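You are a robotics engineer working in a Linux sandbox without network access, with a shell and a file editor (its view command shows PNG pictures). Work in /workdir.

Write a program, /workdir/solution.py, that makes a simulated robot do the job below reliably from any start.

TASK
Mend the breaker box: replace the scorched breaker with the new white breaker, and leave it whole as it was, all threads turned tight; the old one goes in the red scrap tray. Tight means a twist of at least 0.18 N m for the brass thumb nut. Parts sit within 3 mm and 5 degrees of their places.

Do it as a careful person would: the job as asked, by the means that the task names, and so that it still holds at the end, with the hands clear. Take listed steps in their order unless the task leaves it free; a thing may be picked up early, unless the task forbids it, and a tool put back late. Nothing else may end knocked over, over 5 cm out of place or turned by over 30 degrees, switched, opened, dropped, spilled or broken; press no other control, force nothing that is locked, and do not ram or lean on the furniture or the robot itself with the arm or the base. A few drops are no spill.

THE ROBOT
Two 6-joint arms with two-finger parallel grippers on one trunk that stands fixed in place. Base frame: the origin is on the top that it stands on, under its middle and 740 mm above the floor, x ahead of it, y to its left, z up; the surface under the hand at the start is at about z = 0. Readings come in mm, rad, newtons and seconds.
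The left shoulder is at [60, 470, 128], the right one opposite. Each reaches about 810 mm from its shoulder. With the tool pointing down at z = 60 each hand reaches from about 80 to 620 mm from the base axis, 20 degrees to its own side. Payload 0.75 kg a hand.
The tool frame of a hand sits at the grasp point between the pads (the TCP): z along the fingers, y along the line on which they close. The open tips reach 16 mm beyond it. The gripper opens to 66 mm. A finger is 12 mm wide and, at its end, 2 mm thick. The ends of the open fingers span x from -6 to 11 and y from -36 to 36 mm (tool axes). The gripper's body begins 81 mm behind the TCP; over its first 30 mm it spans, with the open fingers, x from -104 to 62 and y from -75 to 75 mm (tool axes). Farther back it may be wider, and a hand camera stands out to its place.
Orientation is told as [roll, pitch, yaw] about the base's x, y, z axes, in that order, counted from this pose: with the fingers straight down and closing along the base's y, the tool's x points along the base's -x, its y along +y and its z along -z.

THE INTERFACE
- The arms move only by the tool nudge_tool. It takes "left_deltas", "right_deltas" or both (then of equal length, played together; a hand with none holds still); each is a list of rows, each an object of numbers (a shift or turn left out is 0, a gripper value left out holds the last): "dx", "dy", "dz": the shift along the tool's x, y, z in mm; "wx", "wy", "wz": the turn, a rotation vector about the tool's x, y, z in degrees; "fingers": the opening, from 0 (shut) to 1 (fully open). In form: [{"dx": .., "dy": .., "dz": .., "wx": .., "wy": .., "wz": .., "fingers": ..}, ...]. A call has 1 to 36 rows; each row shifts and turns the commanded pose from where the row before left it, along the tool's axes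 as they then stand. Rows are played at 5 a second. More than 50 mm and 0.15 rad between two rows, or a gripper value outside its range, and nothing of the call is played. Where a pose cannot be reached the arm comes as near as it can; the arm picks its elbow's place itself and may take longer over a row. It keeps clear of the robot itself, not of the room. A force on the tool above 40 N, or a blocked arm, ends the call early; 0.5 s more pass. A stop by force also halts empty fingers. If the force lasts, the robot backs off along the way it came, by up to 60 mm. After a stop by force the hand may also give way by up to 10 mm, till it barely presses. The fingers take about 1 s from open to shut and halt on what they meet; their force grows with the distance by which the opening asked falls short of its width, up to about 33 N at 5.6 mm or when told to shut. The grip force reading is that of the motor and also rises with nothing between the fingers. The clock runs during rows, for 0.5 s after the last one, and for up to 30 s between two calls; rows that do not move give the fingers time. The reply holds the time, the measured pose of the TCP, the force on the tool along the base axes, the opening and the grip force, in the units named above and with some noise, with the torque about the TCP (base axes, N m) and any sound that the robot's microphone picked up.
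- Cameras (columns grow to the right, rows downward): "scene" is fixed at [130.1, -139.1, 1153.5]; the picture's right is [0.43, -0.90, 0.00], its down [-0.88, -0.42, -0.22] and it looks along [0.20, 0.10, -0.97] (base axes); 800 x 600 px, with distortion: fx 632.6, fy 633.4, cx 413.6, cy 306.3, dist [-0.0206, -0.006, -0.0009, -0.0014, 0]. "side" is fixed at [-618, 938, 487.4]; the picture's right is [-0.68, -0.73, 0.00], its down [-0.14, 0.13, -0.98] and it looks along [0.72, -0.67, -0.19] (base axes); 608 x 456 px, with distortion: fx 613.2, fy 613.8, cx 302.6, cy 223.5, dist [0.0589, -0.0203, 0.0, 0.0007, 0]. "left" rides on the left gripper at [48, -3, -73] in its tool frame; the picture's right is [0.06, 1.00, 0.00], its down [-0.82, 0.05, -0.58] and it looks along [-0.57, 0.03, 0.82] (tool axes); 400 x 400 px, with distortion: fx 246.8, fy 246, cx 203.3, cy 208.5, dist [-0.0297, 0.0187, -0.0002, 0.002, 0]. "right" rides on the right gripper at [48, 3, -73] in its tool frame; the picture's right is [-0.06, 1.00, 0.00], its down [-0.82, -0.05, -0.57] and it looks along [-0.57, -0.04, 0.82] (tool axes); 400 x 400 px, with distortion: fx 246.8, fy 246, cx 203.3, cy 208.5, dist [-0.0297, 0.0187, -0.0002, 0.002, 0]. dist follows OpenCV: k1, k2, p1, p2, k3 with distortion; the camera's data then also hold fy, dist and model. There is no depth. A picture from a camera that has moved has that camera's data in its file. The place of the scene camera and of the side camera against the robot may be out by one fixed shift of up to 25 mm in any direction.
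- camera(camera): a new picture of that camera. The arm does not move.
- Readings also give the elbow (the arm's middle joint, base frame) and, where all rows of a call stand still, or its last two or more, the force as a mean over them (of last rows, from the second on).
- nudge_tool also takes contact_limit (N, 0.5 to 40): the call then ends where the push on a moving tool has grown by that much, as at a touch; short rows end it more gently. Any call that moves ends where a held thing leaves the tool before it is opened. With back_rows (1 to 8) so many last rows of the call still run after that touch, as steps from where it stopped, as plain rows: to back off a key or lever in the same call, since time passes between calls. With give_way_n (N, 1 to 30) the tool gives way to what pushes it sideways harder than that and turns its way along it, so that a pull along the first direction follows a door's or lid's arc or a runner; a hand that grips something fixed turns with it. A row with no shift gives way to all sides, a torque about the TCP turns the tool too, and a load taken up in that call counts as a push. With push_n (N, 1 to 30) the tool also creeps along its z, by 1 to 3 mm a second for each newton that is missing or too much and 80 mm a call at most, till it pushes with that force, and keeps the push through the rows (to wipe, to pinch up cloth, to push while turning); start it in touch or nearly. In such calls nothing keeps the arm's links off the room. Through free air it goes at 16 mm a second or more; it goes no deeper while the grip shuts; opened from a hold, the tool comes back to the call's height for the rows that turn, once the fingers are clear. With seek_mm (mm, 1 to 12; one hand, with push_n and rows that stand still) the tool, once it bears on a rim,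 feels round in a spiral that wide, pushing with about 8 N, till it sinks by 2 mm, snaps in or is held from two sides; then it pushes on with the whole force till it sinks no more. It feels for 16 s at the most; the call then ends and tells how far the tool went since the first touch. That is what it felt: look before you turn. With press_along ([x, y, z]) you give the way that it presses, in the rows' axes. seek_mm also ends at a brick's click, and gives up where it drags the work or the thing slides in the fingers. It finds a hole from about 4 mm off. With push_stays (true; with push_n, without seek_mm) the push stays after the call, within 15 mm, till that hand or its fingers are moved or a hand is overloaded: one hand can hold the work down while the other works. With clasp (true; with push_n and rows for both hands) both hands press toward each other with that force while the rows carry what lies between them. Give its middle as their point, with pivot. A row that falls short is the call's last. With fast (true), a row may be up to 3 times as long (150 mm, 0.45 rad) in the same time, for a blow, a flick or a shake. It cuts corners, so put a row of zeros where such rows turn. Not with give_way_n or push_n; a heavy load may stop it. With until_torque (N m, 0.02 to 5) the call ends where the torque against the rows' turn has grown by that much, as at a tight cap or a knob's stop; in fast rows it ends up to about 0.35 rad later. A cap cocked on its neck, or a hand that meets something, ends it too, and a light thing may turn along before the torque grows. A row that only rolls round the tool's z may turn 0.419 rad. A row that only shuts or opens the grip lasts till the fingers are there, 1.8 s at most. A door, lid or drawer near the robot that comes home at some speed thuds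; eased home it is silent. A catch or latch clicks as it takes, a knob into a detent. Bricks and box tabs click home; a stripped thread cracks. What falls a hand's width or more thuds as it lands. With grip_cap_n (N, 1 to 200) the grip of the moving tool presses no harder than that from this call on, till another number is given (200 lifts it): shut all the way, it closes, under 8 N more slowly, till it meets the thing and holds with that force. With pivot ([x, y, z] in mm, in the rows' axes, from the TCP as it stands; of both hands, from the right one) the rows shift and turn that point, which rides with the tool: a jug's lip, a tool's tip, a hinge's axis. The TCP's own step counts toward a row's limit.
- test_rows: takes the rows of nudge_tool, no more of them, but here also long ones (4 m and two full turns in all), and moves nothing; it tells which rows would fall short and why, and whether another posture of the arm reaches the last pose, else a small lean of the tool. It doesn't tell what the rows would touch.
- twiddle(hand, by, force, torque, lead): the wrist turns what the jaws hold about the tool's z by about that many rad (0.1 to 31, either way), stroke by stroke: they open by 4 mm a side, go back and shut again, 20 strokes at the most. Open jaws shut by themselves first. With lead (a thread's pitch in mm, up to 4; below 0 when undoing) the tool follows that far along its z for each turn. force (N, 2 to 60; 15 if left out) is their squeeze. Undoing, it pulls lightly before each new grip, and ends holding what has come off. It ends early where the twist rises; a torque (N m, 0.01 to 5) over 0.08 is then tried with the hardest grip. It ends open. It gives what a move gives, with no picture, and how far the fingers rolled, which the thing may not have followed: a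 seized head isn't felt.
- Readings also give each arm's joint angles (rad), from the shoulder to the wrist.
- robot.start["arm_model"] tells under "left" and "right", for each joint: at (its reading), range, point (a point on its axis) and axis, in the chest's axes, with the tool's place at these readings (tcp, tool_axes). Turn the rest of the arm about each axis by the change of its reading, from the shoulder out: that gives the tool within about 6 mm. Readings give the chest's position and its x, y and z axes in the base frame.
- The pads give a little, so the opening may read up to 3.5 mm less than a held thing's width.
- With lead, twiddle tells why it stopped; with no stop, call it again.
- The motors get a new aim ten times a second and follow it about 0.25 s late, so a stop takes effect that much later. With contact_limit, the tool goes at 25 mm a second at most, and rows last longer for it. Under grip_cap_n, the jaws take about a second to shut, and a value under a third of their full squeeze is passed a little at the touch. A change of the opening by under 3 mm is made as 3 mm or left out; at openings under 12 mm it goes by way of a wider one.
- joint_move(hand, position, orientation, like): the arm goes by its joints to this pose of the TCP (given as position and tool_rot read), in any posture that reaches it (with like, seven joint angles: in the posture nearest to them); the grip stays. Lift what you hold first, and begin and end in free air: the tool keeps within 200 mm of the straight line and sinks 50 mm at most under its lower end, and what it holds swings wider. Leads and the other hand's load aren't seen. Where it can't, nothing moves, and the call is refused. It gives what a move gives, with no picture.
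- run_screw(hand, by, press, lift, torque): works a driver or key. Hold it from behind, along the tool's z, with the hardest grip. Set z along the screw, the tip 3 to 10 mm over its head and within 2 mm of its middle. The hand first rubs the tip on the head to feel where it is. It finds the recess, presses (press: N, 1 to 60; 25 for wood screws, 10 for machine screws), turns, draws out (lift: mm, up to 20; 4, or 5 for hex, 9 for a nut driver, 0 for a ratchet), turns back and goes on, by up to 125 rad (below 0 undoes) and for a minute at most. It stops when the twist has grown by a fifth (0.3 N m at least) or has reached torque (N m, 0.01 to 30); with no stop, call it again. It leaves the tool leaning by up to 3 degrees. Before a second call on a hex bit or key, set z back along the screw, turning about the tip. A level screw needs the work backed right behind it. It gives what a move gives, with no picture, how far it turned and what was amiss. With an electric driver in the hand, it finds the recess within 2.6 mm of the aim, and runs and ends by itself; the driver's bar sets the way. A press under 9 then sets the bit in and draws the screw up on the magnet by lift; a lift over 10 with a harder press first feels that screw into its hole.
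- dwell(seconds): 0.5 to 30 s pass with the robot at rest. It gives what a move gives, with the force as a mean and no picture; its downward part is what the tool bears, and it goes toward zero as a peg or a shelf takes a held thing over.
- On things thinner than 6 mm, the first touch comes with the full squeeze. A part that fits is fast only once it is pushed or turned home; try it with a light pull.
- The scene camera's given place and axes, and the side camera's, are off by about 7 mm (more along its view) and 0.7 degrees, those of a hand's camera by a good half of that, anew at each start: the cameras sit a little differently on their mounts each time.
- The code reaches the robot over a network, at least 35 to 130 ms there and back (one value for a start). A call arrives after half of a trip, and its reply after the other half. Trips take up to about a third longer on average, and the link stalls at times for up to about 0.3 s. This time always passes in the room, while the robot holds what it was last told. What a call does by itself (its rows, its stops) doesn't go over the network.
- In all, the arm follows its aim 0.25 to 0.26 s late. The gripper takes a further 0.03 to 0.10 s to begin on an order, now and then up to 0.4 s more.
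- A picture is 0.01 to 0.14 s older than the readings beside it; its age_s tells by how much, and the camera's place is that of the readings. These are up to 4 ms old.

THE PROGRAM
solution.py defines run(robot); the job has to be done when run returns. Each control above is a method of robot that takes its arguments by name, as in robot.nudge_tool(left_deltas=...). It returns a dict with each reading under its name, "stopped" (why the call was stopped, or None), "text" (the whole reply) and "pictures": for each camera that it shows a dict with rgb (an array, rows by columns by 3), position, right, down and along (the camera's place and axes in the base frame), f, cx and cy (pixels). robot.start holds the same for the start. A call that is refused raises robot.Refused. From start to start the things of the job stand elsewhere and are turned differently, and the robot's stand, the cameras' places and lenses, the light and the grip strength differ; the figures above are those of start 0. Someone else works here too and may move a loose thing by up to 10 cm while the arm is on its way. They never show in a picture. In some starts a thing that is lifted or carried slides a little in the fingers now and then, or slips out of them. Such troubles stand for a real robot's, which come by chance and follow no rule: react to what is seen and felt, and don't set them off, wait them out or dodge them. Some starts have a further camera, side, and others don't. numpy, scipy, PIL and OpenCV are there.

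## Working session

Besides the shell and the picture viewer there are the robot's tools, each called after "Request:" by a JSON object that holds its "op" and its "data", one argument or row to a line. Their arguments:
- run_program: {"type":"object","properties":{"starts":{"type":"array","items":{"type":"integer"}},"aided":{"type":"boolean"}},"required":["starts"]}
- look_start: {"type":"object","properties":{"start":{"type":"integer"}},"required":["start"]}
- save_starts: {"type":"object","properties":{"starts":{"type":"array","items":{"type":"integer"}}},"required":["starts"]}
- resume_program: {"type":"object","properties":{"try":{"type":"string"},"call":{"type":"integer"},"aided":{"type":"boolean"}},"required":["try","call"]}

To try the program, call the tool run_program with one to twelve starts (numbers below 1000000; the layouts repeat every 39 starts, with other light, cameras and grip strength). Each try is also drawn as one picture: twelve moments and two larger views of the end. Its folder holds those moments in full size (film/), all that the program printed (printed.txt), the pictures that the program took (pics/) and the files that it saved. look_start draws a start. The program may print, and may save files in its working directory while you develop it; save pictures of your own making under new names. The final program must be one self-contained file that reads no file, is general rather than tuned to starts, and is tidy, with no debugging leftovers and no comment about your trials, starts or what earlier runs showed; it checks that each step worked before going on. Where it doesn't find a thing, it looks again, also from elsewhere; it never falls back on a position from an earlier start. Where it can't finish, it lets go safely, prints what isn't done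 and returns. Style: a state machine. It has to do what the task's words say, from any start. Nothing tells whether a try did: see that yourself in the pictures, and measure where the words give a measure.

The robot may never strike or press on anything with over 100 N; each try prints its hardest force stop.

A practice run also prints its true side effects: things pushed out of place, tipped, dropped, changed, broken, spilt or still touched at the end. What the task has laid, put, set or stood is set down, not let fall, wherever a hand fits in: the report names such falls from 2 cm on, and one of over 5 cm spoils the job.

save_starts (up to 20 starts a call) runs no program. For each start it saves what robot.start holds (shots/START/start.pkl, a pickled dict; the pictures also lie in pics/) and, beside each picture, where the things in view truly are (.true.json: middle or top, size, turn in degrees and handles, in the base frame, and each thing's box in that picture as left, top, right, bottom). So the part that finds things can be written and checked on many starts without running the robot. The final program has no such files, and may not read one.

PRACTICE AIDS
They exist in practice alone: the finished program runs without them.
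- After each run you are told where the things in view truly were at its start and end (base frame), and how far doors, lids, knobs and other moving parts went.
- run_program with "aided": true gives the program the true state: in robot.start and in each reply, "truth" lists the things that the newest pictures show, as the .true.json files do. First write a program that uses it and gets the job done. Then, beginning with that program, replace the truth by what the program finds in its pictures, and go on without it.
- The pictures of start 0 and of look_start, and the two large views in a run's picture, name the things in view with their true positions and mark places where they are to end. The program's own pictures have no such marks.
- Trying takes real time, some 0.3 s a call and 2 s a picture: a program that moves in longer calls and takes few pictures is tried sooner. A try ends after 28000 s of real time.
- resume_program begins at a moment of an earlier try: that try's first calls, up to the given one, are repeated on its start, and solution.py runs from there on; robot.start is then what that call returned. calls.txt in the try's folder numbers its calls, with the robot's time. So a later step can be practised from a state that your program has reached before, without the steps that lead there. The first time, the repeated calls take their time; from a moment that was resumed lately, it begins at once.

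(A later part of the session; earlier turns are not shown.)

```bash
cd /workdir && diff dev/old/job_041.py dev/job.py; for f in hand parts geom head; do diff dev/old/${f}_041.py dev/$f.py; done; grep -n "def recover" -A60 dev/job.py
```

```text
122c122,123
<         found = align(overview, bench.case.solid, guesses, spread((25, 25, 1), (0.3, 0.3, 4)), 120, [(BOARD, bench.box)])
---
>         doubt = spread((25, 25, 1), (0.3, 0.3, 4))
>         found = align(overview, bench.case.solid, guesses, doubt, 120, [(BOARD, bench.box)])
198c199
<         hand.follow(way[:2])                                   # the joints' friction turns round, which feels like a touch
---
>         hand.follow(way[:2])                           # the joints' friction turns round, which feels like a touch
207c208
<         leaning = part is bench.busbar and tilt_of(spot) < 45
---
>         leaning = part is bench.busbar and tilt_of(spot) < 55
210a212
>         bench.strangers = []
277c279
<         """A catch has opened that should be shut: see that the breakers are in line, and press each part that has one."""
---
>         """A catch has opened that should be shut: see that the breakers are in line, and press the parts home."""
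377c379
<         """A picture from the hand at work.  It corrects the lie of the load and, if it shows the box, the hand's pose."""
---
>         """A picture from the hand at work.  It corrects the lie of the load and, if the box shows, the hand's pose."""
400c402,403
<         found = track(view, part.solid, hand.pose @ hand.grasp, SLIDE_DOUBT, 2, others, pads, drops=drops, enough=0.9 * hand.share)
---
>         found = track(view, part.solid, hand.pose @ hand.grasp, SLIDE_DOUBT, 2, others, pads,
>                       drops=drops, enough=0.9 * hand.share)
404c407,408
<                 free = track_lean(view, part.solid, T, LEANING_DOUBT, 6, others, pads, BUSBAR_LEANS if hand.jolted else (), drops)
---
>                 leans = BUSBAR_LEANS if hand.jolted else ()
>                 free = track_lean(view, part.solid, T, LEANING_DOUBT, 6, others, pads, leans, drops)
491c495,496
<         found = track(view, part.solid, bench.pose_of(part), spread((0.5, 0.5, 3), 0.3), 5, bench.scene(part), enough=0.6)
---
>         doubt = spread((0.5, 0.5, 3), 0.3)
>         found = track(view, part.solid, bench.pose_of(part), doubt, 5, bench.scene(part), enough=0.6)
520a526
>         clearances = ((14, wide, 1, 0), (14, close, 1, 6), (7, close, 1, 14), (7, bare, -GRAZE, 40))
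527c533,534
<             for spare, relief, room, penalty in ((14, wide, 1, 0), (14, close, 1, 6), (7, close, 1, 14), (7, bare, -GRAZE, 40)):
---
>             cost = 25 * max(failures - 1, 0) + 0.3 * hand_tilt(goal) + 40 * abs(goal[2, 1])
>             for spare, relief, room, penalty in clearances:
531,533c538,540
<                         cost = effort + penalty + 25 * max(failures - 1, 0) + 0.3 * hand_tilt(goal) + 40 * abs(goal[2, 1]) + 30 * (hand is not own)
<                         cost += 0.03 * abs(wrap(hand_yaw(goal) - hand.heading(goal[:3, 3])))
<                         options.append((cost, goal, Hold(hand, grip, grip.width + spare, place, effort)))
---
>                         hold = Hold(hand, grip, grip.width + spare, place, effort + 30 * (hand is not own))
>                         roll = abs(wrap(hand_yaw(goal) - hand.heading(goal[:3, 3])))
>                         options.append((hold.effort + cost + penalty + 0.03 * roll, goal, hold))
541c548
<         """The pose in which to set the load down: upright if the grip allows, else so that the next grip is a better one."""
---
>         """The pose in which to set the load down: upright if the grip allows, else so that the next grip is better."""
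548c555,556
<                     and near.room(apply(goal, points)) > -GRAZE and hand.reaches(goal) and hand.reaches(raised(goal, 60), 10))
---
>                     and near.room(apply(goal, points)) > -GRAZE
>                     and hand.reaches(goal) and hand.reaches(raised(goal, 60), 10))
551c559
<             for spot in itertools.islice(filter(feasible, spots), 0, 600, 10):
---
>             for skip, spot in zip(range(5, 300, 4), filter(feasible, spots)):
557a566
>                 next(itertools.islice(spots, skip, None), None)            # those next to it are no better
568c577,578
<             yield [tray @ flat(0, 0, TRAY_FLOOR, yaw + change) @ lying for change in sorted(range(-180, 180, 30), key=abs)]
---
>             yield [tray @ flat(0, 0, TRAY_FLOOR, yaw + change) @ lying
>                    for change in sorted(range(-180, 180, 30), key=abs)]
571c581
<         """For each way that the load can lie, its poses on bare ground.  The busbar stands only if it leans on the board."""
---
>         """For each way that the load can lie, its poses on bare ground.  The busbar stands by leaning on the board."""
575c585
<             for tilt, yaw in ((6, 0), (3, 0), (1, 0), *itertools.product((15, 34, 42), (0, 180))):
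---
>             for tilt, yaw in ((6, 0), (3, 0), (1, 0), *itertools.product((15, 20, 25, 34, 42, 50), (0, 180))):
582,583c592,595
<                 spots = (flat(*point, yaw + change) @ lying for point, change in bench.free_spots(apply(bench.box, part.parking)))
<                 yield (spot for spot in spots if all(bare.is_level(apply(spot, part.shell), margin) for margin in part.margins))
---
>                 spots = (flat(*point, yaw + change) @ lying
>                          for point, change in bench.free_spots(apply(bench.box, part.parking)))
>                 yield (spot for spot in spots
>                        if all(bare.is_level(apply(spot, part.shell), margin) for margin in part.margins))
660,661c672,673
<             hand.adjust(pose(lead) @ self.over_home(max(height - 4, floor - 1) - 2 * stalls), spread((0.5, 0.5, 1.2), 0.5),
<                         hand.grasp[:3, 3], free=False)
---
>             goal = pose(lead) @ self.over_home(max(height - 4, floor - 1) - 2 * stalls)
>             hand.adjust(goal, spread((0.5, 0.5, 1.2), 0.5), hand.grasp[:3, 3], free=False)
721c733
<         """Turn the held nut by these steps, till the mean of the last readings reaches a twist; tells whether it did."""
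---
>         """Turn the held nut by these steps till the mean of the last readings reaches a twist; tells whether it did."""
122c122
<         """The grasp as the pads force it to be: its slide along them and its turn about their axis are all that is kept."""
---
>         """The grasp as the pads force it to be: only the slide along them and the turn about their axis are kept."""
177c177
<             count = max(1, math.ceil(np.linalg.norm(line) / step), math.ceil(np.degrees(np.linalg.norm(spin)) / angle_step))
---
>             count = math.ceil(max(1, np.linalg.norm(line) / step, np.degrees(np.linalg.norm(spin)) / angle_step))
180c180,181
<                 way.append(self.arm.inverse(pose(start[:3, 3] + part * line, turn(part * spin) @ start[:3, :3]), way[-1]))
---
>                 between = pose(start[:3, 3] + part * line, turn(part * spin) @ start[:3, :3])
>                 way.append(self.arm.inverse(between, way[-1]))
299c300
<         """Creep along a way in the base frame till the hand pushes so hard; the aim then leads by 7 mm and 1 more a newton."""
---
>         """Creep along a way in the base frame till the hand pushes so hard; the aim leads by 7 mm and 1 a newton."""
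329a331,333
>     def picture(self):
>         return self.robot.camera(camera=self.side)["pictures"][self.side]
> 
331c335
<         view = View(self.robot.camera(camera=self.side)["pictures"][self.side], self.pose @ self.mount)
---
>         view = View(self.picture(), self.pose @ self.mount)
342c346
<             shots.append((View(self.robot.camera(camera=self.side)["pictures"][self.side]), self.width - self.width_offset))
---
>             shots.append((View(self.picture()), self.width - self.width_offset))
60,61c60,62
<     """Ways to take a part with the pads at a point, or so far short of it; the fitting ones serve to put it into the box."""
<     return [Grip(backed(hand_pose(*point, yaw) @ turned(y=lean) @ pose(-PADS), short), width, lean, fitting and abs(lean) <= 12)
---
>     """Ways to take a part with the pads at a point, or so far short of it; the fitting ones can put it into the box."""
>     return [Grip(backed(hand_pose(*point, yaw) @ turned(y=lean) @ pose(-PADS), short), width, lean,
>                  fitting and abs(lean) <= 12)
66c67
<     """Something to be found.  Its lyings are the ways it can rest, the proper one first; it looks alike after a period."""
---
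>     """Something to be found.  lyings: the ways it can rest, the proper one first; it looks alike after a period."""
146,147c147,149
<             misses = [np.cross(T[:3, :3] @ each, (0, 0, 1)) if T[2, :3] @ each > 0.97 else None for T, each in zip(held, ups)]
<             for size, index in sorted((np.linalg.norm(miss), k) for k, miss in enumerate(misses) if miss is not None):
---
>             misses = {k: np.cross(T[:3, :3] @ each, (0, 0, 1))
>                       for k, (T, each) in enumerate(zip(held, ups)) if T[2, :3] @ each > 0.97}
>             for size, index in sorted((np.linalg.norm(miss), k) for k, miss in misses.items()):
158c160,162
<             return abs(grip.lean / 14) ** 3 if self.solid is BUSBAR else tilt_of(next(self.lyings_from(inv(grip.pose), 44)))
---
>             if self.solid is BUSBAR:
>                 return abs(grip.lean / 14) ** 3
>             return tilt_of(next(self.lyings_from(inv(grip.pose), 44)))
178,180c182,185
<     grips = grips_at((-49.85, 0, 40), (90, -90), 9.0, 12)                                  # by its handle
<     grips += [grip for y in (0, -35, 35) for grip in grips_at((37.4, y, 41), (90, -90), 26.0, 12, False)]    # by its hood
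<     return Part("cover", COVER, (GREY,), ((0, 0),), grips, home=(0, 0, 43), yaw=90, entry=23, parking=(-213, -145))
---
>     by_handle = grips_at((-49.85, 0, 40), (90, -90), 9.0, 12)
>     by_hood = [grip for y in (0, -35, 35) for grip in grips_at((37.4, y, 41), (90, -90), 26.0, 12, False)]
>     return Part("cover", COVER, (GREY,), ((0, 0),), by_handle + by_hood,
>                 home=(0, 0, 43), yaw=90, entry=23, parking=(-213, -145))
227c232,233
<         self.neighbours = [make_breaker("main switch", SLATE, RED, 36), make_breaker("lighting breaker", CREAM, GREEN, -36)]
---
>         self.neighbours = [make_breaker("main switch", SLATE, RED, 36),
>                            make_breaker("lighting breaker", CREAM, GREEN, -36)]
272c278,279
<         return Group([(CASE, pose())] + [(p.solid, p.seat) for p in self.parts if p.seat is not None and p is not without])
---
>         seated = [(part.solid, part.seat) for part in self.parts if part.seat is not None and part is not without]
>         return Group([(CASE, pose()), *seated])
327c334
<         """Fits of a thing whose middle shows near a pixel, lying in each of its ways: rough, and refined either way round."""
---
>         """Fits of a thing whose middle shows near a pixel, for each lying: rough, and refined either way round."""
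329,330c336,337
<         heading = 0 if thing.last_seen is None else math.degrees(math.atan2(-thing.last_seen[0, 1], thing.last_seen[1, 1]))
<         reach = 10 + 0.42 * thing.size.max()
---
>         last = pose() if thing.last_seen is None else thing.last_seen
>         heading, reach = math.degrees(math.atan2(-last[0, 1], last[1, 1])), 10 + 0.42 * thing.size.max()
340c347,348
<             fits += [rough] + [attempt(lying, at, np.add(yaw + spin, (-4, 0, 4)), reach / 3) for spin in range(0, period, 180)]
---
>             fits.append(rough)
>             fits += [attempt(lying, at, np.add(yaw + spin, (-4, 0, 4)), reach / 3) for spin in range(0, period, 180)]
344c352
<         """The best fit of a thing anywhere in a view.  The busbar's edges look like the box's, so its colour counts too."""
---
>         """The best fit of a thing anywhere in a view.  The busbar's edges look like the box's, so its colour counts."""
361c369,370
<             pixels += [at for at in view.project([apply(thing.last_seen, thing.middle)]) if view.read(view.free, at[None])]
---
>             last = view.project([apply(thing.last_seen, thing.middle)])
>             pixels += list(last[view.read(view.free, last) > 0])
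336:    def recover(self):
337-        """Let go of what is fast, note what was lost, and draw back."""
338-        hand = self.hand
339-        hand.call(hand.relax_rows() + [STILL] * 3)
340-        hand.jolted = hand.knocked = True
341-        if hand.load is not None and (not hand.holds() or apart(hand.pose, self.over_home(0))[0] < 2.5):
342-            hand.load.lose(hand.pose @ hand.grasp)
343-            hand.load = None
344-        if hand.load is None:
345-            hand.open(hand.width + 10)
346-        if hand.pose[2, 3] < CRUISE + 20:
347-            way_out = backed(hand.pose, 30) if hand.load is None else raised(hand.pose, 30)
348-            hand.move(hand.reach(way_out, hand.angles)[0], step=6, free=False)
349-        return self.choose
350-
351-    def give_up(self):
352-        """Set down what is held, at a parking place or else right below, and draw back."""
353-        hand = self.hand
354-        if hand.load is not None and hand.holds():
355-            self.part = hand.load
356-            try:
357-                self.park()
358-            except Trouble:
359-                for _ in range(3 * (hand.load is not None)):
360-                    hand.push(3, rows=30)
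361-        hand.open(hand.width + 10)
362-        self.rest()
363-        return self.report
364-
365-    def finish(self):
366-        """See that the scorched breaker still lies in the tray, and clear the hands."""
367-        self.check_tray()
368-        self.rest()
369-        return self.report if self.bench.old.done else self.choose
370-
371-    def report(self):
372-        left = [part.name for part in self.bench.parts if not part.done]
373-        print("Not done: the %s." % ", the ".join(left) if left else "The breaker box is mended.")
374-        return None
375-
376-    # ---- looking ----
377-
378-    def look(self, wide=False, needed=False):
379-        """A picture from the hand at work.  It corrects the lie of the load and, if the box shows, the hand's pose."""
380-        bench, hand = self.bench, self.hand
381-        view = hand.look()
382-        if hand.load is not None:
383-            if not hand.holds():
384-                raise Trouble("the %s has slipped out" % hand.load.name)
385-            self.follow_load(view)
386-        if bench.box is not None:
387-            others = [(BOARD, bench.box), *bench.loose(), *hand.carried]
388-            found = track(view, bench.assembly(), bench.box, spread(10, 4) if wide else HAND_DOUBT, 45 if wide else 12,
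389-                          others, hand.pose, [(0, 0, yaw) for yaw in (-4, 0, 4)], enough=0.66)
390-            if found.share > 0.5 and found.count > (60 if needed else 140):
391-                hand.correct(bench.box @ inv(found.pose) @ hand.pose)
392-                view.camera, self.box_missed, self.box_checked = hand.pose @ hand.mount, 0, False
393-            elif needed:
394-                self.box_missed += 1
395-                raise Trouble("the box is not seen clearly")
396-        return view
```

```bash
cd /workdir && cat dev/hand.py
```

```text
# --------------------------------------------------------------------------
# Moving: a hand with soft joints whose readings are corrected by its camera.
# --------------------------------------------------------------------------
FULL_OPENING = 66.0
FINGER_EDGES = (((8.4, 1.9, 15.9), (13.4, 12.7, -8.8), 14),      # outline of one finger; y from its pad
                ((8.4, -0.1, 15.9), (-1.4, -0.1, 15.9), 6),
                ((-1.4, -0.1, 15.9), (-22.1, 5.7, -40.8), 22))
FINGER_HULL = np.array([(9.6, -1, 17), (-3, -1, 17), (-28, 6, -50), (-28, 60, -50), (19, 60, -50), (19, 28, -32)])
HAND_BODY = np.vstack([lattice(np.linspace(-104, 62, 12), np.linspace(-75, 75, 11), (-74, -111)),     # with a margin
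                       lattice((35, 52, 70), (-22, 0, 22), (-62,))])                                 # its camera
MOUNTS = {"left": pose((48, -3, -73), turn((-0.4902, -0.4611, 1.4598))),
          "right": pose((48, 3, -73), turn((-0.4691, -0.4983, 1.5745)))}
JOINTS = [0, 1, 3, 4, 5, 6]
JOINT_PLAY = np.radians([0.15, 0.8, 0.55, 0.14, 0.3, 0.2])       # how far a joint trails its aim, at first guess
JOINT_JERK = np.radians([0.05, 0.14, 0.12, 0.07, 0.12, 0.14])    # scatter of a step that goes on the same way
JOINT_STILL = np.radians([0.015, 0.03, 0.03, 0.05, 0.04, 0.08])  # smaller steps are left out
JOINT_PACE = np.array([0.06, 0.06, 0.08, 0.12, 0.12, 0.13])      # rad a row through free air
ELBOW_ROOM = 30.0                                                # how far an elbow may stand out beyond its shoulder
TRUNK_ROOM = 85.0                                                # from the trunk's axis to that of a hand's body
CRUISE = 106.0                                                   # nothing on the table is this tall
SLIDE = 15.0                                                     # how far a load may slide down in the fingers
BLOCKED = 27.0                                                   # N, more than the joints' friction makes
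STILL = {"dx": 0.0}


class Trouble(Exception):
    """A step did not work."""


def hand_points(opening):
    """Points on the fingers and the body of a hand, in its tool frame."""
    tip, root = lattice((-3, 3, 9), (0, 3), (16,)), lattice((-40, -8, 25), (0, 42), (-80,))
    finger = np.linspace(tip, root, 25).reshape(-1, 3) + (0, opening / 2, 0)
    return np.vstack([finger, finger * (1, -1, 1), HAND_BODY])


class Kinematics:
    def __init__(self, start, side):
        model, chest = start["arm_model"][side], pose(start["chest position"], np.array(start["chest axes"]).T)
        self.at, self.range = np.array(model["at"])[JOINTS], np.array(model["range"])[JOINTS]
        self.points = apply(chest, model["point"])[JOINTS]
        self.axes = unit(np.array(model["axis"])[JOINTS] @ chest[:3, :3].T)
        self.tool = chest @ pose(model["tcp"], Rotation.from_matrix(np.array(model["tool_axes"]).T).as_matrix())
        self.shoulder = self.points[1]
        self.mirror = np.sign(self.axes[0, 2])                   # the sense of the first and the last joint

    def forward(self, angles):
        """The tool's pose, its slope by each joint, and the elbow's place."""
        T, axes, points = np.eye(4), [], []
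        for axis, point, spin in zip(self.axes, self.points, turn(self.axes * (angles - self.at)[:, None])):
            axes.append(T[:3, :3] @ axis)
            points.append(apply(T, point))
            T = T @ pose(point - spin @ point, spin)
        T = T @ self.tool
        return T, np.hstack([np.cross(axes, T[:3, 3] - np.array(points)), axes]).T, points[2]

    def inverse(self, goal, angles):
        """Joint angles near the given ones for a tool pose, or None."""
        for _ in range(40):
            T, slope, _ = self.forward(angles)
            miss = np.r_[goal[:3, 3] - T[:3, 3], turn_vector(goal[:3, :3] @ T[:3, :3].T)]
            if np.abs(miss / spread(0.01, 0.002)).max() < 1:
                return angles
            step = np.linalg.lstsq(slope, miss, rcond=None)[0]
            angles = angles + step * min(1.0, 0.35 / np.abs(step).max())
        return None

    def allows(self, angles, margin=0.09, elbow_room=ELBOW_ROOM):
        return (angles is not None and (np.minimum(angles - self.range[:, 0], self.range[:, 1] - angles) > margin).all()
                and abs(self.forward(angles)[2][1]) < abs(self.shoulder[1]) + elbow_room)


class Hand:
    def __init__(self, robot, side):
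        self.robot, self.side = robot, side
        self.arm = Kinematics(robot.start, side)
        self.mount = MOUNTS[side]
        self.shift, self.tilt = np.zeros(3), np.eye(3)       # true pose against the read one
        self.width_offset = 0.0
        self.play = JOINT_PLAY.copy()                        # by this much a moving joint trails its aim
        self.lag_doubt = np.array([np.diag([play, 0.3 * play]) ** 2 for play in JOINT_PLAY])    # of each aim and play
        self.going = np.zeros(6)                             # the way each joint went last; 0 amid its play
        self.load, self.grip, self.grasp = None, None, None  # the part held, how, and its pose in the tool frame
        self.share = 0.0                                     # of that part's edges, the most that a picture has shown
        self.jolted, self.knocked = False, False             # whether it may have turned since, a little or a lot
        self.pops, self.snaps = 0, 0                         # catches heard to open and to shut
        self.read(robot.start)
        self.aim = self.angles.copy()

    def read(self, reply):
        self.reply = reply
        axes = Rotation.from_euler("xyz", reply[self.side + "_tool_rot"]).as_matrix() @ TOOL_DOWN
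        self.reading = pose(reply[self.side + "_position"], axes)
        rounded = np.array(reply[self.side + "_joint angles"])[JOINTS]
        exact = self.arm.inverse(self.reading, rounded)
        self.angles = rounded if exact is None else exact
        self.width = reply[self.side + "_grip_width"] + self.width_offset
        self.force = np.array(reply[self.side + "_contact_force"])
        self.twist = reply[self.side + "_wrist_torque"][2]

    @property
    def pose(self):
        return self.as_true(self.reading)

    @property
    def wrist(self):
        """The roll of the wrist in degrees, clockwise as seen from above."""
        return self.arm.mirror * math.degrees(self.angles[5])

    @property
    def carried(self):
        return [] if self.load is None else [(self.load.solid, self.pose @ self.grasp)]

    def holds(self):
        return abs(self.width + 1.5 - self.grip.width) < 4

    def slip(self):
        """The twist about the pads by which the load lies otherwise than its grip was planned."""
        return to_twist(pose(-PADS) @ self.grasp @ self.grip.pose @ pose(PADS))

    def squared_grasp(self):
        """The grasp as the pads force it to be: only the slide along them and the turn about their axis are kept."""
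        return pose(PADS) @ from_twist(self.slip() * (1, 0, 1, 0, 1, 0)) @ pose(-PADS) @ inv(self.grip.pose)

    def as_true(self, T):
        return pose(T[:3, 3] + self.shift, self.tilt @ T[:3, :3])

    def as_read(self, T):
        return pose(T[:3, 3] - self.shift, self.tilt.T @ T[:3, :3])

    def correct(self, true_pose):
        self.shift = true_pose[:3, 3] - self.reading[:3, 3]
        self.tilt = turn(turn_vector(true_pose[:3, :3] @ self.reading[:3, :3].T))

    # ---- planning ----

    def distance(self, point):
        return np.linalg.norm((point - self.arm.shoulder)[:2])

    def heading(self, point):
        return math.degrees(math.atan2(*(point - self.arm.shoulder)[1::-1]))

    def posture(self, goal, near=None):
        """The joint angles that give a true pose with the elbow up and both it and the wrist bent, or None."""
        goal = self.as_read(goal)
        if near is None:
            heading = self.heading(goal[:3, 3])
            swing, roll = self.arm.mirror * np.radians((heading, wrap(heading - hand_yaw(goal))))
            near = np.array([swing, 0.3, 1.5, 0.0, 1.35, roll])
        angles = self.arm.inverse(goal, near)
        return angles if self.arm.allows(angles) and min(angles[2], angles[4]) > 0.4 and abs(angles[3]) < 1.5 else None

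    def reach(self, goal, near=None, most=30):
        """The goal with the fingers leant, from or toward the shoulder, as little as the arm asks, and its posture."""
        axis = np.cross(unit((goal[:3, 3] - self.arm.shoulder) * (1, 1, 0)), (0, 0, 1))
        for lean in np.radians(sorted(range(-most, most + 1, 2), key=abs)):
            leant = swung(goal, goal[:3, 3], lean * axis)
            clear = all(math.hypot(*backed(leant, back)[:2, 3]) > TRUNK_ROOM for back in (80, 150, 220))
            angles = self.posture(leant, near) if clear else None
            if angles is not None:
                return leant, angles
        raise Trouble("the %s hand cannot reach %s" % (self.side, goal[:3, 3].round()))

    def reaches(self, goal, most=0):
        try:
            return self.reach(goal, most=most) is not None
        except Trouble:
            return False

    def way_to(self, goal, step, angle_step=5.5):
        """Joint angles along the straight way to a true pose, turning round the side that the wrist allows."""
        goal, start = self.as_read(goal), self.reading
        spin = turn_vector(goal[:3, :3] @ start[:3, :3].T)
        line = goal[:3, 3] - start[:3, 3]
        size = np.linalg.norm(spin)
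        for spin in (spin, spin * (1 - 2 * math.pi / size)) if size > 0.5 else (spin,):
            count = math.ceil(max(1, np.linalg.norm(line) / step, np.degrees(np.linalg.norm(spin)) / angle_step))
            way = [self.angles]
            for part in np.arange(1, count + 1) / count:
                between = pose(start[:3, 3] + part * line, turn(part * spin) @ start[:3, :3])
                way.append(self.arm.inverse(between, way[-1]))
                if not self.arm.allows(way[-1], 0.03, ELBOW_ROOM + 15):
                    break
            else:
                return way[1:]
        raise Trouble("the %s hand cannot reach its goal" % self.side)

    # ---- moving ----

    def call(self, rows, **options):
        """Play rows; returns why they stopped early, or None."""
        self.read(self.robot.nudge_tool(**{self.side + "_deltas": rows}, **options))
        heard = self.reply.get("heard") or ""
        self.pops, self.snaps = self.pops + heard.count("pop"), self.snaps + heard.count("snap")
        stop = self.reply["stopped"] or next((key for key in self.reply if "out of reach" in key), None)
        if stop:
            self.aim, self.going = self.angles.copy(), np.zeros(6)
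        return stop

    def rows_to(self, aim):
        def rows_for(change):
            twist = to_twist(change)
            if np.linalg.norm(twist[:3]) > 48 or np.linalg.norm(twist[3:]) > 0.145:
                half = from_twist(twist / 2)
                return rows_for(half) + rows_for(inv(half) @ change)
            return [dict(zip(("dx", "dy", "dz", "wx", "wy", "wz"), np.r_[twist[:3], np.degrees(twist[3:])].tolist()))]

        before, self.aim = self.aim, aim
        return rows_for(inv(self.arm.forward(before)[0]) @ self.arm.forward(aim)[0])

    def follow(self, way, rest=0, free=True, **options):
        """Pass through joint angles, each joint's aim leading by its play."""
        before, at, going, rows = self.angles, self.angles, np.zeros(6), []
        for angles in way:
            moving = np.abs(angles - at) > JOINT_STILL
            going, at = np.where(moving, np.sign(angles - at), going), np.where(moving, angles, at)
            rows += self.rows_to(np.where(moving, angles + going * self.play, self.aim))
        self.going = np.where(going == 0, self.going, going)
        rows += [STILL] * rest
        for first in range(0, len(rows), 36):
            stop = self.call(rows[first:first + 36], **options)
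            if stop:
                raise Trouble("the %s hand was stopped: %s" % (self.side, stop))
        if free:
            self.learn_play(going, self.angles - before)

    def learn_play(self, going, gone):
        """A Kalman step on the aim, which is never read, and the play of each joint that was told to go."""
        self.lag_doubt[:, 0, 0] += ((0.1 + 2.5 * np.abs(gone).max()) * JOINT_PLAY) ** 2
        self.lag_doubt[:, 1, 1] += (0.04 * JOINT_PLAY) ** 2
        for j in np.flatnonzero(going):
            way, doubt = going[j], self.lag_doubt[j]
            surprise = self.aim[j] - self.angles[j] - way * self.play[j]
            if -0.003 < gone[j] * way < JOINT_STILL[j]:
                surprise = way * max(way * surprise + JOINT_JERK[j], 0.0)
            linked = doubt @ (1, way)
            gain = linked / (linked @ (1, way) + JOINT_JERK[j] ** 2)
            self.aim[j] -= gain[0] * surprise
            self.play[j] = np.clip(self.play[j] + gain[1] * surprise, 0.4 * JOINT_PLAY[j], 1.8 * JOINT_PLAY[j])
            doubt -= np.outer(gain, linked)

    def move(self, goal, step=30.0, **options):
        """Go straight to a true pose."""
        self.follow(self.way_to(goal, step), **options)

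    def travel(self, goal, **options):
        """Rise, and go over all things on the table to a goal or to above it, all joints turning evenly."""
        points = hand_points(self.width)
        if self.load is not None:
            points = np.vstack([points, apply(self.grasp, self.load.shell) + (0, 0, SLIDE)])

        def lack(T):
            return max(0.0, CRUISE - apply(T, points)[:, 2].min())

        for tries in itertools.count():
            if lack(self.pose) < 5:
                break
            if tries > 3:
                raise Trouble("the %s hand does not rise" % self.side)
            heights = np.arange(lack(self.pose) + 2, 0, -20)[::-1]
            self.follow([self.reach(raised(self.pose, height), self.angles)[1] for height in heights])
        way, end = [], self.reach(raised(goal, lack(goal)))[1]
        for angles in np.linspace(self.angles, end, math.ceil(np.abs((end - self.angles) / JOINT_PACE).max()) + 2)[1:]:
            T = self.as_true(self.arm.forward(angles)[0])
            way.append(self.reach(raised(T, lack(T)), angles)[1] if lack(T) > 2 else angles)
        self.follow(way, **options)

    def miss(self, goal, point=(0, 0, 0)):
        """The twist that would bring a point of the tool to where the goal has it."""
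        now = self.pose
        return np.r_[apply(goal, point) - apply(now, point), turn_vector(goal[:3, :3] @ now[:3, :3].T)]

    def adjust(self, goal, limits, point=(0, 0, 0), **options):
        """One small move toward a goal, by those joints that bring more than they scatter."""
        slope = self.arm.forward(self.angles)[1]
        slope[:3] += np.cross(slope[3:].T, self.pose[:3, :3] @ point).T
        slope, miss = slope / limits[:, None], self.miss(goal, point) / limits

        def plan(used):
            step = np.linalg.lstsq(slope * used, miss, rcond=1e-7)[0] * used
            scatter = np.where(step * self.going > 0, JOINT_JERK, JOINT_JERK + 0.15 * JOINT_PLAY) * used
            return ((miss - slope @ step) ** 2).sum() + ((slope * scatter) ** 2).sum(), step

        step = min(map(plan, np.array(list(itertools.product((0, 1), repeat=6)))[1:]), key=lambda each: each[0])[1]
        self.follow([self.angles + step * min(1.0, 0.12 / np.abs(step).max())], **options)

    def settle(self, goal, across=1.0, height=2.0, angle=0.8, point=(0, 0, 0)):
        """Adjust until the hand is within these limits of the goal; they widen if that takes long."""
        limits = spread((across, across, height), angle)
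        for tries in range(16):
            miss = self.miss(goal, point) / limits
            if max(np.hypot(*miss[:2]), abs(miss[2]), np.linalg.norm(miss[3:])) <= 1 + 0.012 * tries ** 2:
                return
            if np.linalg.norm(self.force) > BLOCKED:
                break
            self.adjust(goal, limits, point)
        raise Trouble("the %s hand does not get to its goal" % self.side)

    def push(self, force, way=(0, 0, -1), rows=8, **options):
        """Creep along a way in the base frame till the hand pushes so hard; the aim leads by 7 mm and 1 a newton."""
        if not self.call([STILL] * rows, push_n=force, press_along=(way @ self.pose[:3, :3]).tolist(), **options):
            aim = self.arm.forward(self.aim)[0]
            crept = np.multiply(way, 7 + force - (aim - self.reading)[:3, 3] @ way)
            self.aim, self.going = self.arm.inverse(pose(crept) @ aim, self.aim), np.zeros(6)
            self.lag_doubt[:, 0, 0] += (0.5 * JOINT_PLAY) ** 2

    def fingers_row(self, opening):
        return {"fingers": opening / FULL_OPENING}

    def roll_rows(self, degrees, step=23.5):
        """Rows that turn the wrist alone; above 0 is clockwise as seen from above."""
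        count = max(1, math.ceil(abs(degrees) / step))
        self.aim[5] += self.arm.mirror * math.radians(degrees)
        self.going[5] = self.arm.mirror * np.sign(degrees)
        return [{"wz": degrees / count}] * count

    def relax_rows(self):
        """Rows that take the strain off the joints, so that a jolt moves none of them."""
        self.going = np.zeros(6)
        return self.rows_to(self.angles.copy())

    def open(self, opening):
        self.load = None
        self.call([self.fingers_row(min(opening, FULL_OPENING)), STILL])

    def shut(self, force):
        self.call(self.relax_rows() + [self.fingers_row(0), STILL], grip_cap_n=force)

    # ---- its camera ----

    def picture(self):
        return self.robot.camera(camera=self.side)["pictures"][self.side]

    def look(self):
        view = View(self.picture(), self.pose @ self.mount)
        finger = FINGER_HULL + (0, self.width / 2, 0)
        view.free[view.shadow([apply(self.pose, finger * (1, side, 1)) for side in (-1, 1)])] = 0
        return view

    def find_camera(self):
        """Fit the camera's place on the hand to the outline of the fingers at three openings; tells whether it fits."""
        shots = []
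        for opening in (18.0, 42.0, FULL_OPENING):
            self.open(opening)
            self.call([STILL])
            shots.append((View(self.picture()), self.width - self.width_offset))
        parts = [np.linspace(0.15, 0.9, count)[:, None] for *_, count in FINGER_EDGES]
        line = np.vstack([np.add(a, part * np.subtract(b, a)) for (a, b, _), part in zip(FINGER_EDGES, parts)])
        along = np.vstack([np.tile(unit(np.subtract(b, a)), (count, 1)) for a, b, count in FINGER_EDGES])

        def both(points, width=0.0):
            return np.vstack([(points + (0, width / 2, 0)) * (1, side, 1) for side in (-1, 1)])

        def outline(view, width, v):
            view.camera = pose(v[:3] + MOUNTS[self.side][:3, 3], turn(v[3:6]) @ MOUNTS[self.side][:3, :3])
            pixels, normals = view.normals(both(line, width + v[6]), both(along))
            inside = view.project(both(np.tile((-3.0, 10.0, -10.0), (len(line), 1)), width))
            return pixels, normals * np.sign(((pixels - inside) * normals).sum(1, keepdims=True))

        def misses(v):
            return np.concatenate([((outline(*shot, v)[0] - found) * normals).sum(1)
                                   for shot, (found, normals) in zip(shots, edges)])

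        doubt, v = np.r_[spread(4.0, 0.25), 0.4], np.zeros(7)
        grid = np.stack(np.meshgrid(*[np.arange(-15, 15.1, 1.5)] * 3), -1).reshape(-1, 1, 3)
        score = 0.0
        for view, width in shots:
            normals = outline(view, width, v)[1]
            pixels = view.project((both(line, width) - grid).reshape(-1, 3)).reshape(len(grid), -1, 2)
            rise = view.colours_at(pixels + 4 * normals).max(2) - view.colours_at(pixels - 4 * normals).max(2)
            score = score + np.clip(rise, -20, 60).sum(1)
        v[:3] = grid[score.argmax(), 0]
        for reach in (7, 4, 2):
            edges = []
            for view, width in shots:
                pixels, normals = outline(view, width, v)
                offsets, steps = view.steps(pixels, normals, reach)[:2]
                rise = np.maximum(steps.mean(2), 0)
                weight = rise ** 4 * (np.abs(offsets - offsets[rise.argmax(1), None]) < 2.1) + 1e-9
                edges.append((pixels + normals * ((weight @ offsets) / weight.sum(1))[:, None], normals))
            v = least_squares(lambda v: np.r_[np.arcsinh(misses(v) / 0.4), 0.5 * v / doubt], v, x_scale=doubt).x
        if (np.abs(misses(v)) < 0.7).mean() < 0.7:
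            return False
        outline(*shots[0], v)
        self.mount, self.width_offset = shots[0][0].camera, v[6]
        return True
```

```bash
cd /workdir && sed -n 1,400p dev/job.py
```

```text
# --------------------------------------------------------------------------
# The job.
# --------------------------------------------------------------------------
FULL_GRIP = 200.0
NUT_OPENING = 34.0
STROKE = 324.0                                         # degrees that the wrist turns a nut at a time
SEATED, TIGHT = 0.17, 0.33                             # N m at the wrist, its friction included
HAND_DOUBT = spread(3, 1.5)
SLIDE_DOUBT = spread((0.05, 0.05, 3), 0.05)             # of a load, about the pads
GRASP_DOUBT = spread((0.5, 0.3, 3), (1, 0.7, 0.5))
KNOCKED_DOUBT = spread((0.5, 0.3, 3), (1, 4, 0.5))
LEANING_DOUBT = spread((1, 0.3, 3), (0.5, 8, 0.5))
BUSBAR_LEANS = (-14, 14, -28, 28)
STUCK = 11.5                                           # N at the hand; this much begins to lift the whole box
SKID = 4.5                                             # a hand that goes so far sideways as it presses is off its mark
STUD_TIPS = 18.0                                       # a cover that sticks higher stands on the studs
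EDGE_GAP = 11.0                                        # the busbar is set on its pins and slid to lean on the board
MOST_MISSES, MOST_TROUBLES, MOST_STEPS = 4, 24, 400

Hold = collections.namedtuple("Hold", "hand grip opening place effort")      # a way to take a part that lies at a place


class Job:
    """The state machine.  Each state is a method that does one step, checks it and returns the next state."""

    def __init__(self, robot):
        self.robot, self.bench = robot, Bench()
        self.hands = {side: Hand(robot, side) for side in ("left", "right")}
        self.hand, self.part = self.hands["right"], None       # the hand at work, and what it works on
        self.prepared = False
        self.scene_fix = pose()                                # corrects the given place of the scene camera
        self.false_pops = 0                                    # those heard with no part loose, less those not heard
        self.box_missed, self.box_checked = 0, False           # close looks in a row that did not show the box
        self.steps, self.troubles = 0, 0

    @property
    def slack_catches(self):
        """How many more catches were heard to open than should be open."""
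        return sum(hand.pops - hand.snaps for hand in self.hands.values()) - self.false_pops - self.bench.open_catches()

    def step(self, state):
        self.steps += 1
        try:
            return self.give_up() if self.steps == MOST_STEPS else state()
        except (Trouble, self.robot.Refused) as trouble:
            print("Trouble: %s." % trouble)
            self.troubles += 1
            if state == self.give_up or self.steps >= MOST_STEPS:
                return self.report
            return self.recover if self.troubles < MOST_TROUBLES else self.give_up

    # ---- states ----

    def choose(self):
        bench, hand = self.bench, self.hand
        if not self.prepared:
            return self.prepare
        if bench.box is None:
            return self.find_box
        if self.box_missed > 1:
            return self.check_box
        if hand.load is not None:
            self.part = hand.load
            if self.part is bench.old and hand is self.own_hand(self.part) and not bench.tray.lost:
                return self.scrap
            tries = MOST_MISSES if abs(math.degrees(hand.slip()[4])) < 10 else 1
            fits = hand.grip.fitting and hand is self.own_hand(self.part) and self.part.misses < tries
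            return self.insert if fits and self.part is bench.due() is not bench.old else self.park
        self.part = next((thing for thing in (*bench.parts, bench.tray) if thing.lost), None)
        if self.part is not None:
            return self.search
        self.part = next((part for part in bench.parts if part.astray), None)
        if self.part is not None:
            return self.take
        if self.slack_catches > 0 and bench.old.done:
            return self.fasten
        self.part = bench.due()
        if self.part is None:
            return self.finish
        if self.part.is_nut and self.part.seat is not None:
            if bench.old.seat is None:
                return self.screw_down
            if not self.part.loosened:
                return self.unscrew
        return self.take

    def prepare(self):
        """Learn where each camera sits on its hand."""
        for hand in self.hands.values():
            self.use(hand)
            side = np.sign(hand.arm.shoulder[1])
            for x, y, z in ((310, 440, 290), (330, 250, 220), (180, 220, 220)):
                hand.travel(hand_pose(x, side * y, z, 0))
                if hand.find_camera():
                    break
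            else:
                raise Trouble("the %s camera does not show its fingers" % hand.side)
        self.prepared = True
        return self.choose

    def find_box(self):
        """The hand's camera tells where the box is, the scene camera how it is turned."""
        bench, overview = self.bench, self.overview()
        seen = self.find(bench.case)
        rough = flat(*seen[:2, 3], 0, yaw_of(seen))
        guesses = [rough @ turned(z=yaw) for yaw in (-6, -3, 0, 3, 6)]
        above = align(overview, bench.case.solid, guesses, spread((25, 25, 15), (0.7, 0.7, 4)), 60, [(BOARD, rough)])
        level = flat(0, 0, 0, yaw_of(above.pose if merit(above) > 0.45 else rough))
        tcp = self.hand.pose[:3, 3]
        middle = tcp + apply(level, seen[:3, :3].T @ (seen[:3, 3] - tcp))
        bench.case.place = pose((*middle[:2], 0)) @ level
        self.hand.correct(bench.box @ inv(seen) @ self.hand.pose)
        if merit(above) > 0.45:
            self.scene_fix = bench.box @ inv(above.pose) @ self.scene_fix
        return self.choose

    def check_box(self):
        """The hand's camera has lost the box: see from above whether it has moved; the second time, seek it anew."""
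        bench, overview = self.bench, self.overview()
        bench.case.solid = bench.assembly()
        guesses = [bench.box @ turned(z=yaw) for yaw in range(-30, 31, 5)]
        doubt = spread((25, 25, 1), (0.3, 0.3, 4))
        found = align(overview, bench.case.solid, guesses, doubt, 120, [(BOARD, bench.box)])
        if self.box_checked and self.hand.load is None:
            bench.case.lose(bench.box)
        elif merit(found) > 0.45 and max(apart(found.pose, bench.box)) > 5:
            bench.case.place = flat(*found.pose[:2, 3], 0, yaw_of(found.pose))
        self.hand.correct(self.hand.reading)
        self.box_missed, self.box_checked = 0, bench.box is not None
        return self.choose

    def search(self):
        self.bench.note(self.part, self.find(self.part))
        return self.choose

    def unscrew(self):
        nut = self.part
        self.go_to_nut(nut)
        for _ in range(max(1, math.ceil((THREAD_LENGTH + 0.25 - nut.height) * 360 / STROKE))):
            self.stroke(nut, -STROKE, FULL_GRIP if nut.height < 0.8 else 22)
        self.leave_nut(nut)
        if nut.height < THREAD_LENGTH - 1.2:
            raise Trouble("the %s has not come up" % nut.name)
        nut.loosened = True
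        return self.choose

    def take(self):
        bench, part = self.bench, self.part
        hand, grip, opening = self.plan_grip(part)
        planned = bench.pose_of(part)
        part.tried.append(planned @ grip.pose)
        relief, tips = bench.relief(0, part), lattice((-3, 9), (-opening / 2, opening / 2), (16,))
        grazing = part.seat is None and relief.room(apply(planned @ grip.pose, tips)) < 2    # they feel for the ground

        def goal(distance):
            return hand.reach(raised(backed(bench.pose_of(part) @ grip.pose, distance), 4 * grazing))[0]

        self.use(hand)
        hand.travel(backed(planned @ grip.pose, 60))
        hand.open(opening)
        for distance, height in ((60, 12), (26, 4), (0, 1.5)):
            hand.move(goal(distance), step=6 + distance / 3)
            view = self.look(wide=distance == 60)
            if part.seat is None:
                self.spot(part, view, needed=distance > 0)
                if max(apart(planned, part.place)) > 20 or relief.room(apply(part.place @ grip.pose, HAND_BODY)) < -5:
                    hand.move(backed(hand.pose, 60 - distance))
                    return self.choose
            if distance < 60:
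                hand.settle(goal(distance), 0.8, height)
        if grazing:
            hand.push(2, rows=6)
        hand.grip, hand.grasp = grip, inv(hand.pose) @ bench.pose_of(part)
        hand.share, hand.jolted, hand.knocked = 0.0, True, False
        hand.shut(FULL_GRIP)
        if not hand.holds():
            raise Trouble("the grip on the %s is not right" % part.name)
        return self.lift

    def lift(self):
        hand, part = self.hand, self.part
        start, seat, place = hand.pose, part.seat, part.place
        hand.load, part.seat, part.place, part.astray, part.misses = part, None, None, False, 0
        if not self.pull(20):
            hand.load, part.seat, part.place, part.loosened = None, seat, place, False
            raise Trouble("the %s does not come up" % part.name)
        if seat is not None:
            hand.move(raised(start, max(part.entry + 10, 40) - (seat[2, 3] - part.home[2, 3])), step=8)
        self.look()
        part.tried = []
        return self.choose

    def park(self):
        bench, hand, part = self.bench, self.hand, self.part
        spot = self.plan_spot(part)
        hand.travel(spot @ inv(hand.grasp))
        self.look(wide=True)
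        way = hand.way_to(hand.reach(raised(spot, 24) @ inv(hand.grasp))[0], 10)
        hand.follow(way[:2])                           # the joints' friction turns round, which feels like a touch
        try:
            hand.follow(way[2:], contact_limit=20)
        except Trouble:
            if hand.holds():
                bench.strangers.append((STRANGER, pose(spot[:3, 3])))
            raise
        self.look()
        self.touch_down(spot)
        leaning = part is bench.busbar and tilt_of(spot) < 55
        if leaning:
            hand.push(2, bench.box[:3, 0], rows=14)
        self.let_go(part, relax=not leaning)
        bench.strangers = []
        if leaning or tilt_of(spot) < 25:
            self.confirm(part)
        else:
            part.lose(part.place)                              # it may roll or topple
        return self.choose

    def scrap(self):
        bench, hand, part = self.bench, self.hand, self.part
        hand.travel(self.plan_spot(part, to_tray=True) @ inv(hand.grasp) @ pose((35, 0, 0)))
        self.spot(bench.tray, self.look(wide=True))
        bench.note(bench.tray, bench.tray.place)
        spot = self.plan_spot(part, to_tray=True)
        hand.move(hand.reach(raised(spot, 45) @ inv(hand.grasp))[0], step=15)
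        self.look()
        self.touch_down(spot)
        self.let_go(part)
        self.check_tray()
        return self.choose

    def insert(self):
        hand, part = self.hand, self.part
        part.misses += 1
        self.false_pops += min(self.slack_catches, 0)
        hand.travel(self.over_home(part.entry + 18))
        self.look(wide=True)
        hand.move(self.over_home(part.entry + 20), step=10)
        for height, across in ((18, 1.2), (10, 0.8), (5, 0.5), (5, 0.5)):
            self.look(needed=True)
            hand.settle(self.over_home(part.entry + height), across, 2.0, across, hand.grasp[:3, 3])
        if self.sink():
            return self.press_home
        if part is not self.bench.cover or self.load_height() < STUD_TIPS:
            hand.push(6, seek_mm=2)
            if self.sink():
                return self.press_home
        hand.move(raised(hand.pose, part.entry + 12 - self.load_height()), step=6, free=False)
        raise Trouble("the %s does not go into its place" % part.name)

    def press_home(self):
        bench, hand, part = self.bench, self.hand, self.part
        caught = part.catch is not None and self.press(-1)
        if part.catch is None:
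            hand.push(2 if part.is_nut else 4, rows=12)
        if not caught and not part.is_nut:
            self.look()
            if self.load_height() > (6 if part.catch is None else 2.5):
                raise Trouble("the %s does not go home" % part.name)
        self.let_go(part)
        if part.is_nut:
            part.place, part.seat = None, raised(part.home, THREAD_LENGTH)
            return self.choose
        hand.move(hand.reach(backed(hand.pose, 25), hand.angles)[0], step=10)
        hand.open(FULL_OPENING)
        if part.catch is None:
            self.confirm(part)
        else:
            part.place, part.seat = None, part.home
            self.measure(part)
            if part.height > 2.5:
                part.lose(bench.pose_of(part))
        if part.seat is None or part.catch is None and part.height > 1.0:
            raise Trouble("the %s is not home" % part.name)
        part.seat, part.done = raised(part.seat, -part.height), True
        return self.choose

    def fasten(self):
        """A catch has opened that should be shut: see that the breakers are in line, and press the parts home."""
        bench, covered = self.bench, self.bench.cover.seat is not None
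        for part in (*bench.neighbours, bench.new, bench.busbar):
            if not part.done or covered and part is bench.busbar:
                continue
            self.use(self.own_hand(part))
            hand, goal = self.hand, bench.pose_of(part) @ hand_pose(*part.catch, 90) @ pose(-TIPS)
            hand.travel(backed(goal, 50))
            hand.open(FULL_OPENING)
            view = self.look(wide=True, needed=True)
            if not covered and part is not bench.busbar:
                part.place, part.seat = bench.pose_of(part), None
                self.spot(part, view)
                bench.note(part, part.place)
                if part.seat is None:
                    return self.choose
            hand.open(0)
            hand.move(backed(goal, 12), step=8)
            self.look()
            hand.settle(backed(goal, 8), 1.0, 2.5, 1.5, TIPS)
            hand.push(2, rows=10)
            self.press(self.slack_catches - 1)
            hand.move(backed(goal, 30), step=6)
            part.seat = part.home
            if self.slack_catches <= 0:
                return self.choose
        self.false_pops += self.slack_catches
        return self.choose

    def screw_down(self):
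        """Whole strokes while the nut is well above the cover, then steps that feel for it."""
        nut = self.part
        self.go_to_nut(nut)
        reckoned = nut.height
        for _ in range(12):
            if nut.height > (2.1 if reckoned > 2.1 else 3.2):
                self.stroke(nut, STROKE, 22)
                reckoned -= STROKE / 360
            else:
                self.grip_nut(nut, -STROKE / 2, 22)
                if self.turn_until(SEATED, [3, 3, 6] + [10] * 31, 1):
                    return self.tighten
            self.release_nut(nut)
        raise Trouble("the %s does not go down" % nut.name)

    def tighten(self):
        hand, nut = self.hand, self.part
        self.release_nut(nut)
        self.grip_nut(nut, -20, FULL_GRIP, pose((-2.5, 0, 2)))
        tight = self.turn_until(TIGHT, [3] * 15, 2)
        hand.call(hand.relax_rows())
        self.leave_nut(nut)
        if not tight or nut.height > 1.5:
            raise Trouble("the %s is not tight" % nut.name)
        nut.done = True
        return self.choose

    def recover(self):
        """Let go of what is fast, note what was lost, and draw back."""
        hand = self.hand
        hand.call(hand.relax_rows() + [STILL] * 3)
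        hand.jolted = hand.knocked = True
        if hand.load is not None and (not hand.holds() or apart(hand.pose, self.over_home(0))[0] < 2.5):
            hand.load.lose(hand.pose @ hand.grasp)
            hand.load = None
        if hand.load is None:
            hand.open(hand.width + 10)
        if hand.pose[2, 3] < CRUISE + 20:
            way_out = backed(hand.pose, 30) if hand.load is None else raised(hand.pose, 30)
            hand.move(hand.reach(way_out, hand.angles)[0], step=6, free=False)
        return self.choose

    def give_up(self):
        """Set down what is held, at a parking place or else right below, and draw back."""
        hand = self.hand
        if hand.load is not None and hand.holds():
            self.part = hand.load
            try:
                self.park()
            except Trouble:
                for _ in range(3 * (hand.load is not None)):
                    hand.push(3, rows=30)
        hand.open(hand.width + 10)
        self.rest()
        return self.report

    def finish(self):
        """See that the scorched breaker still lies in the tray, and clear the hands."""
        self.check_tray()
        self.rest()
        return self.report if self.bench.old.done else self.choose

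    def report(self):
        left = [part.name for part in self.bench.parts if not part.done]
        print("Not done: the %s." % ", the ".join(left) if left else "The breaker box is mended.")
        return None

    # ---- looking ----

    def look(self, wide=False, needed=False):
        """A picture from the hand at work.  It corrects the lie of the load and, if the box shows, the hand's pose."""
        bench, hand = self.bench, self.hand
        view = hand.look()
        if hand.load is not None:
            if not hand.holds():
                raise Trouble("the %s has slipped out" % hand.load.name)
            self.follow_load(view)
        if bench.box is not None:
            others = [(BOARD, bench.box), *bench.loose(), *hand.carried]
            found = track(view, bench.assembly(), bench.box, spread(10, 4) if wide else HAND_DOUBT, 45 if wide else 12,
                          others, hand.pose, [(0, 0, yaw) for yaw in (-4, 0, 4)], enough=0.66)
            if found.share > 0.5 and found.count > (60 if needed else 140):
                hand.correct(bench.box @ inv(found.pose) @ hand.pose)
                view.camera, self.box_missed, self.box_checked = hand.pose @ hand.mount, 0, False
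            elif needed:
                self.box_missed += 1
                raise Trouble("the box is not seen clearly")
        return view

    def follow_load(self, view):
        """Correct how the load lies in the hand.  It may slide down at any time, but it takes a jolt to turn it."""
        hand, part, others = self.hand, self.hand.load, self.bench.scene()
```

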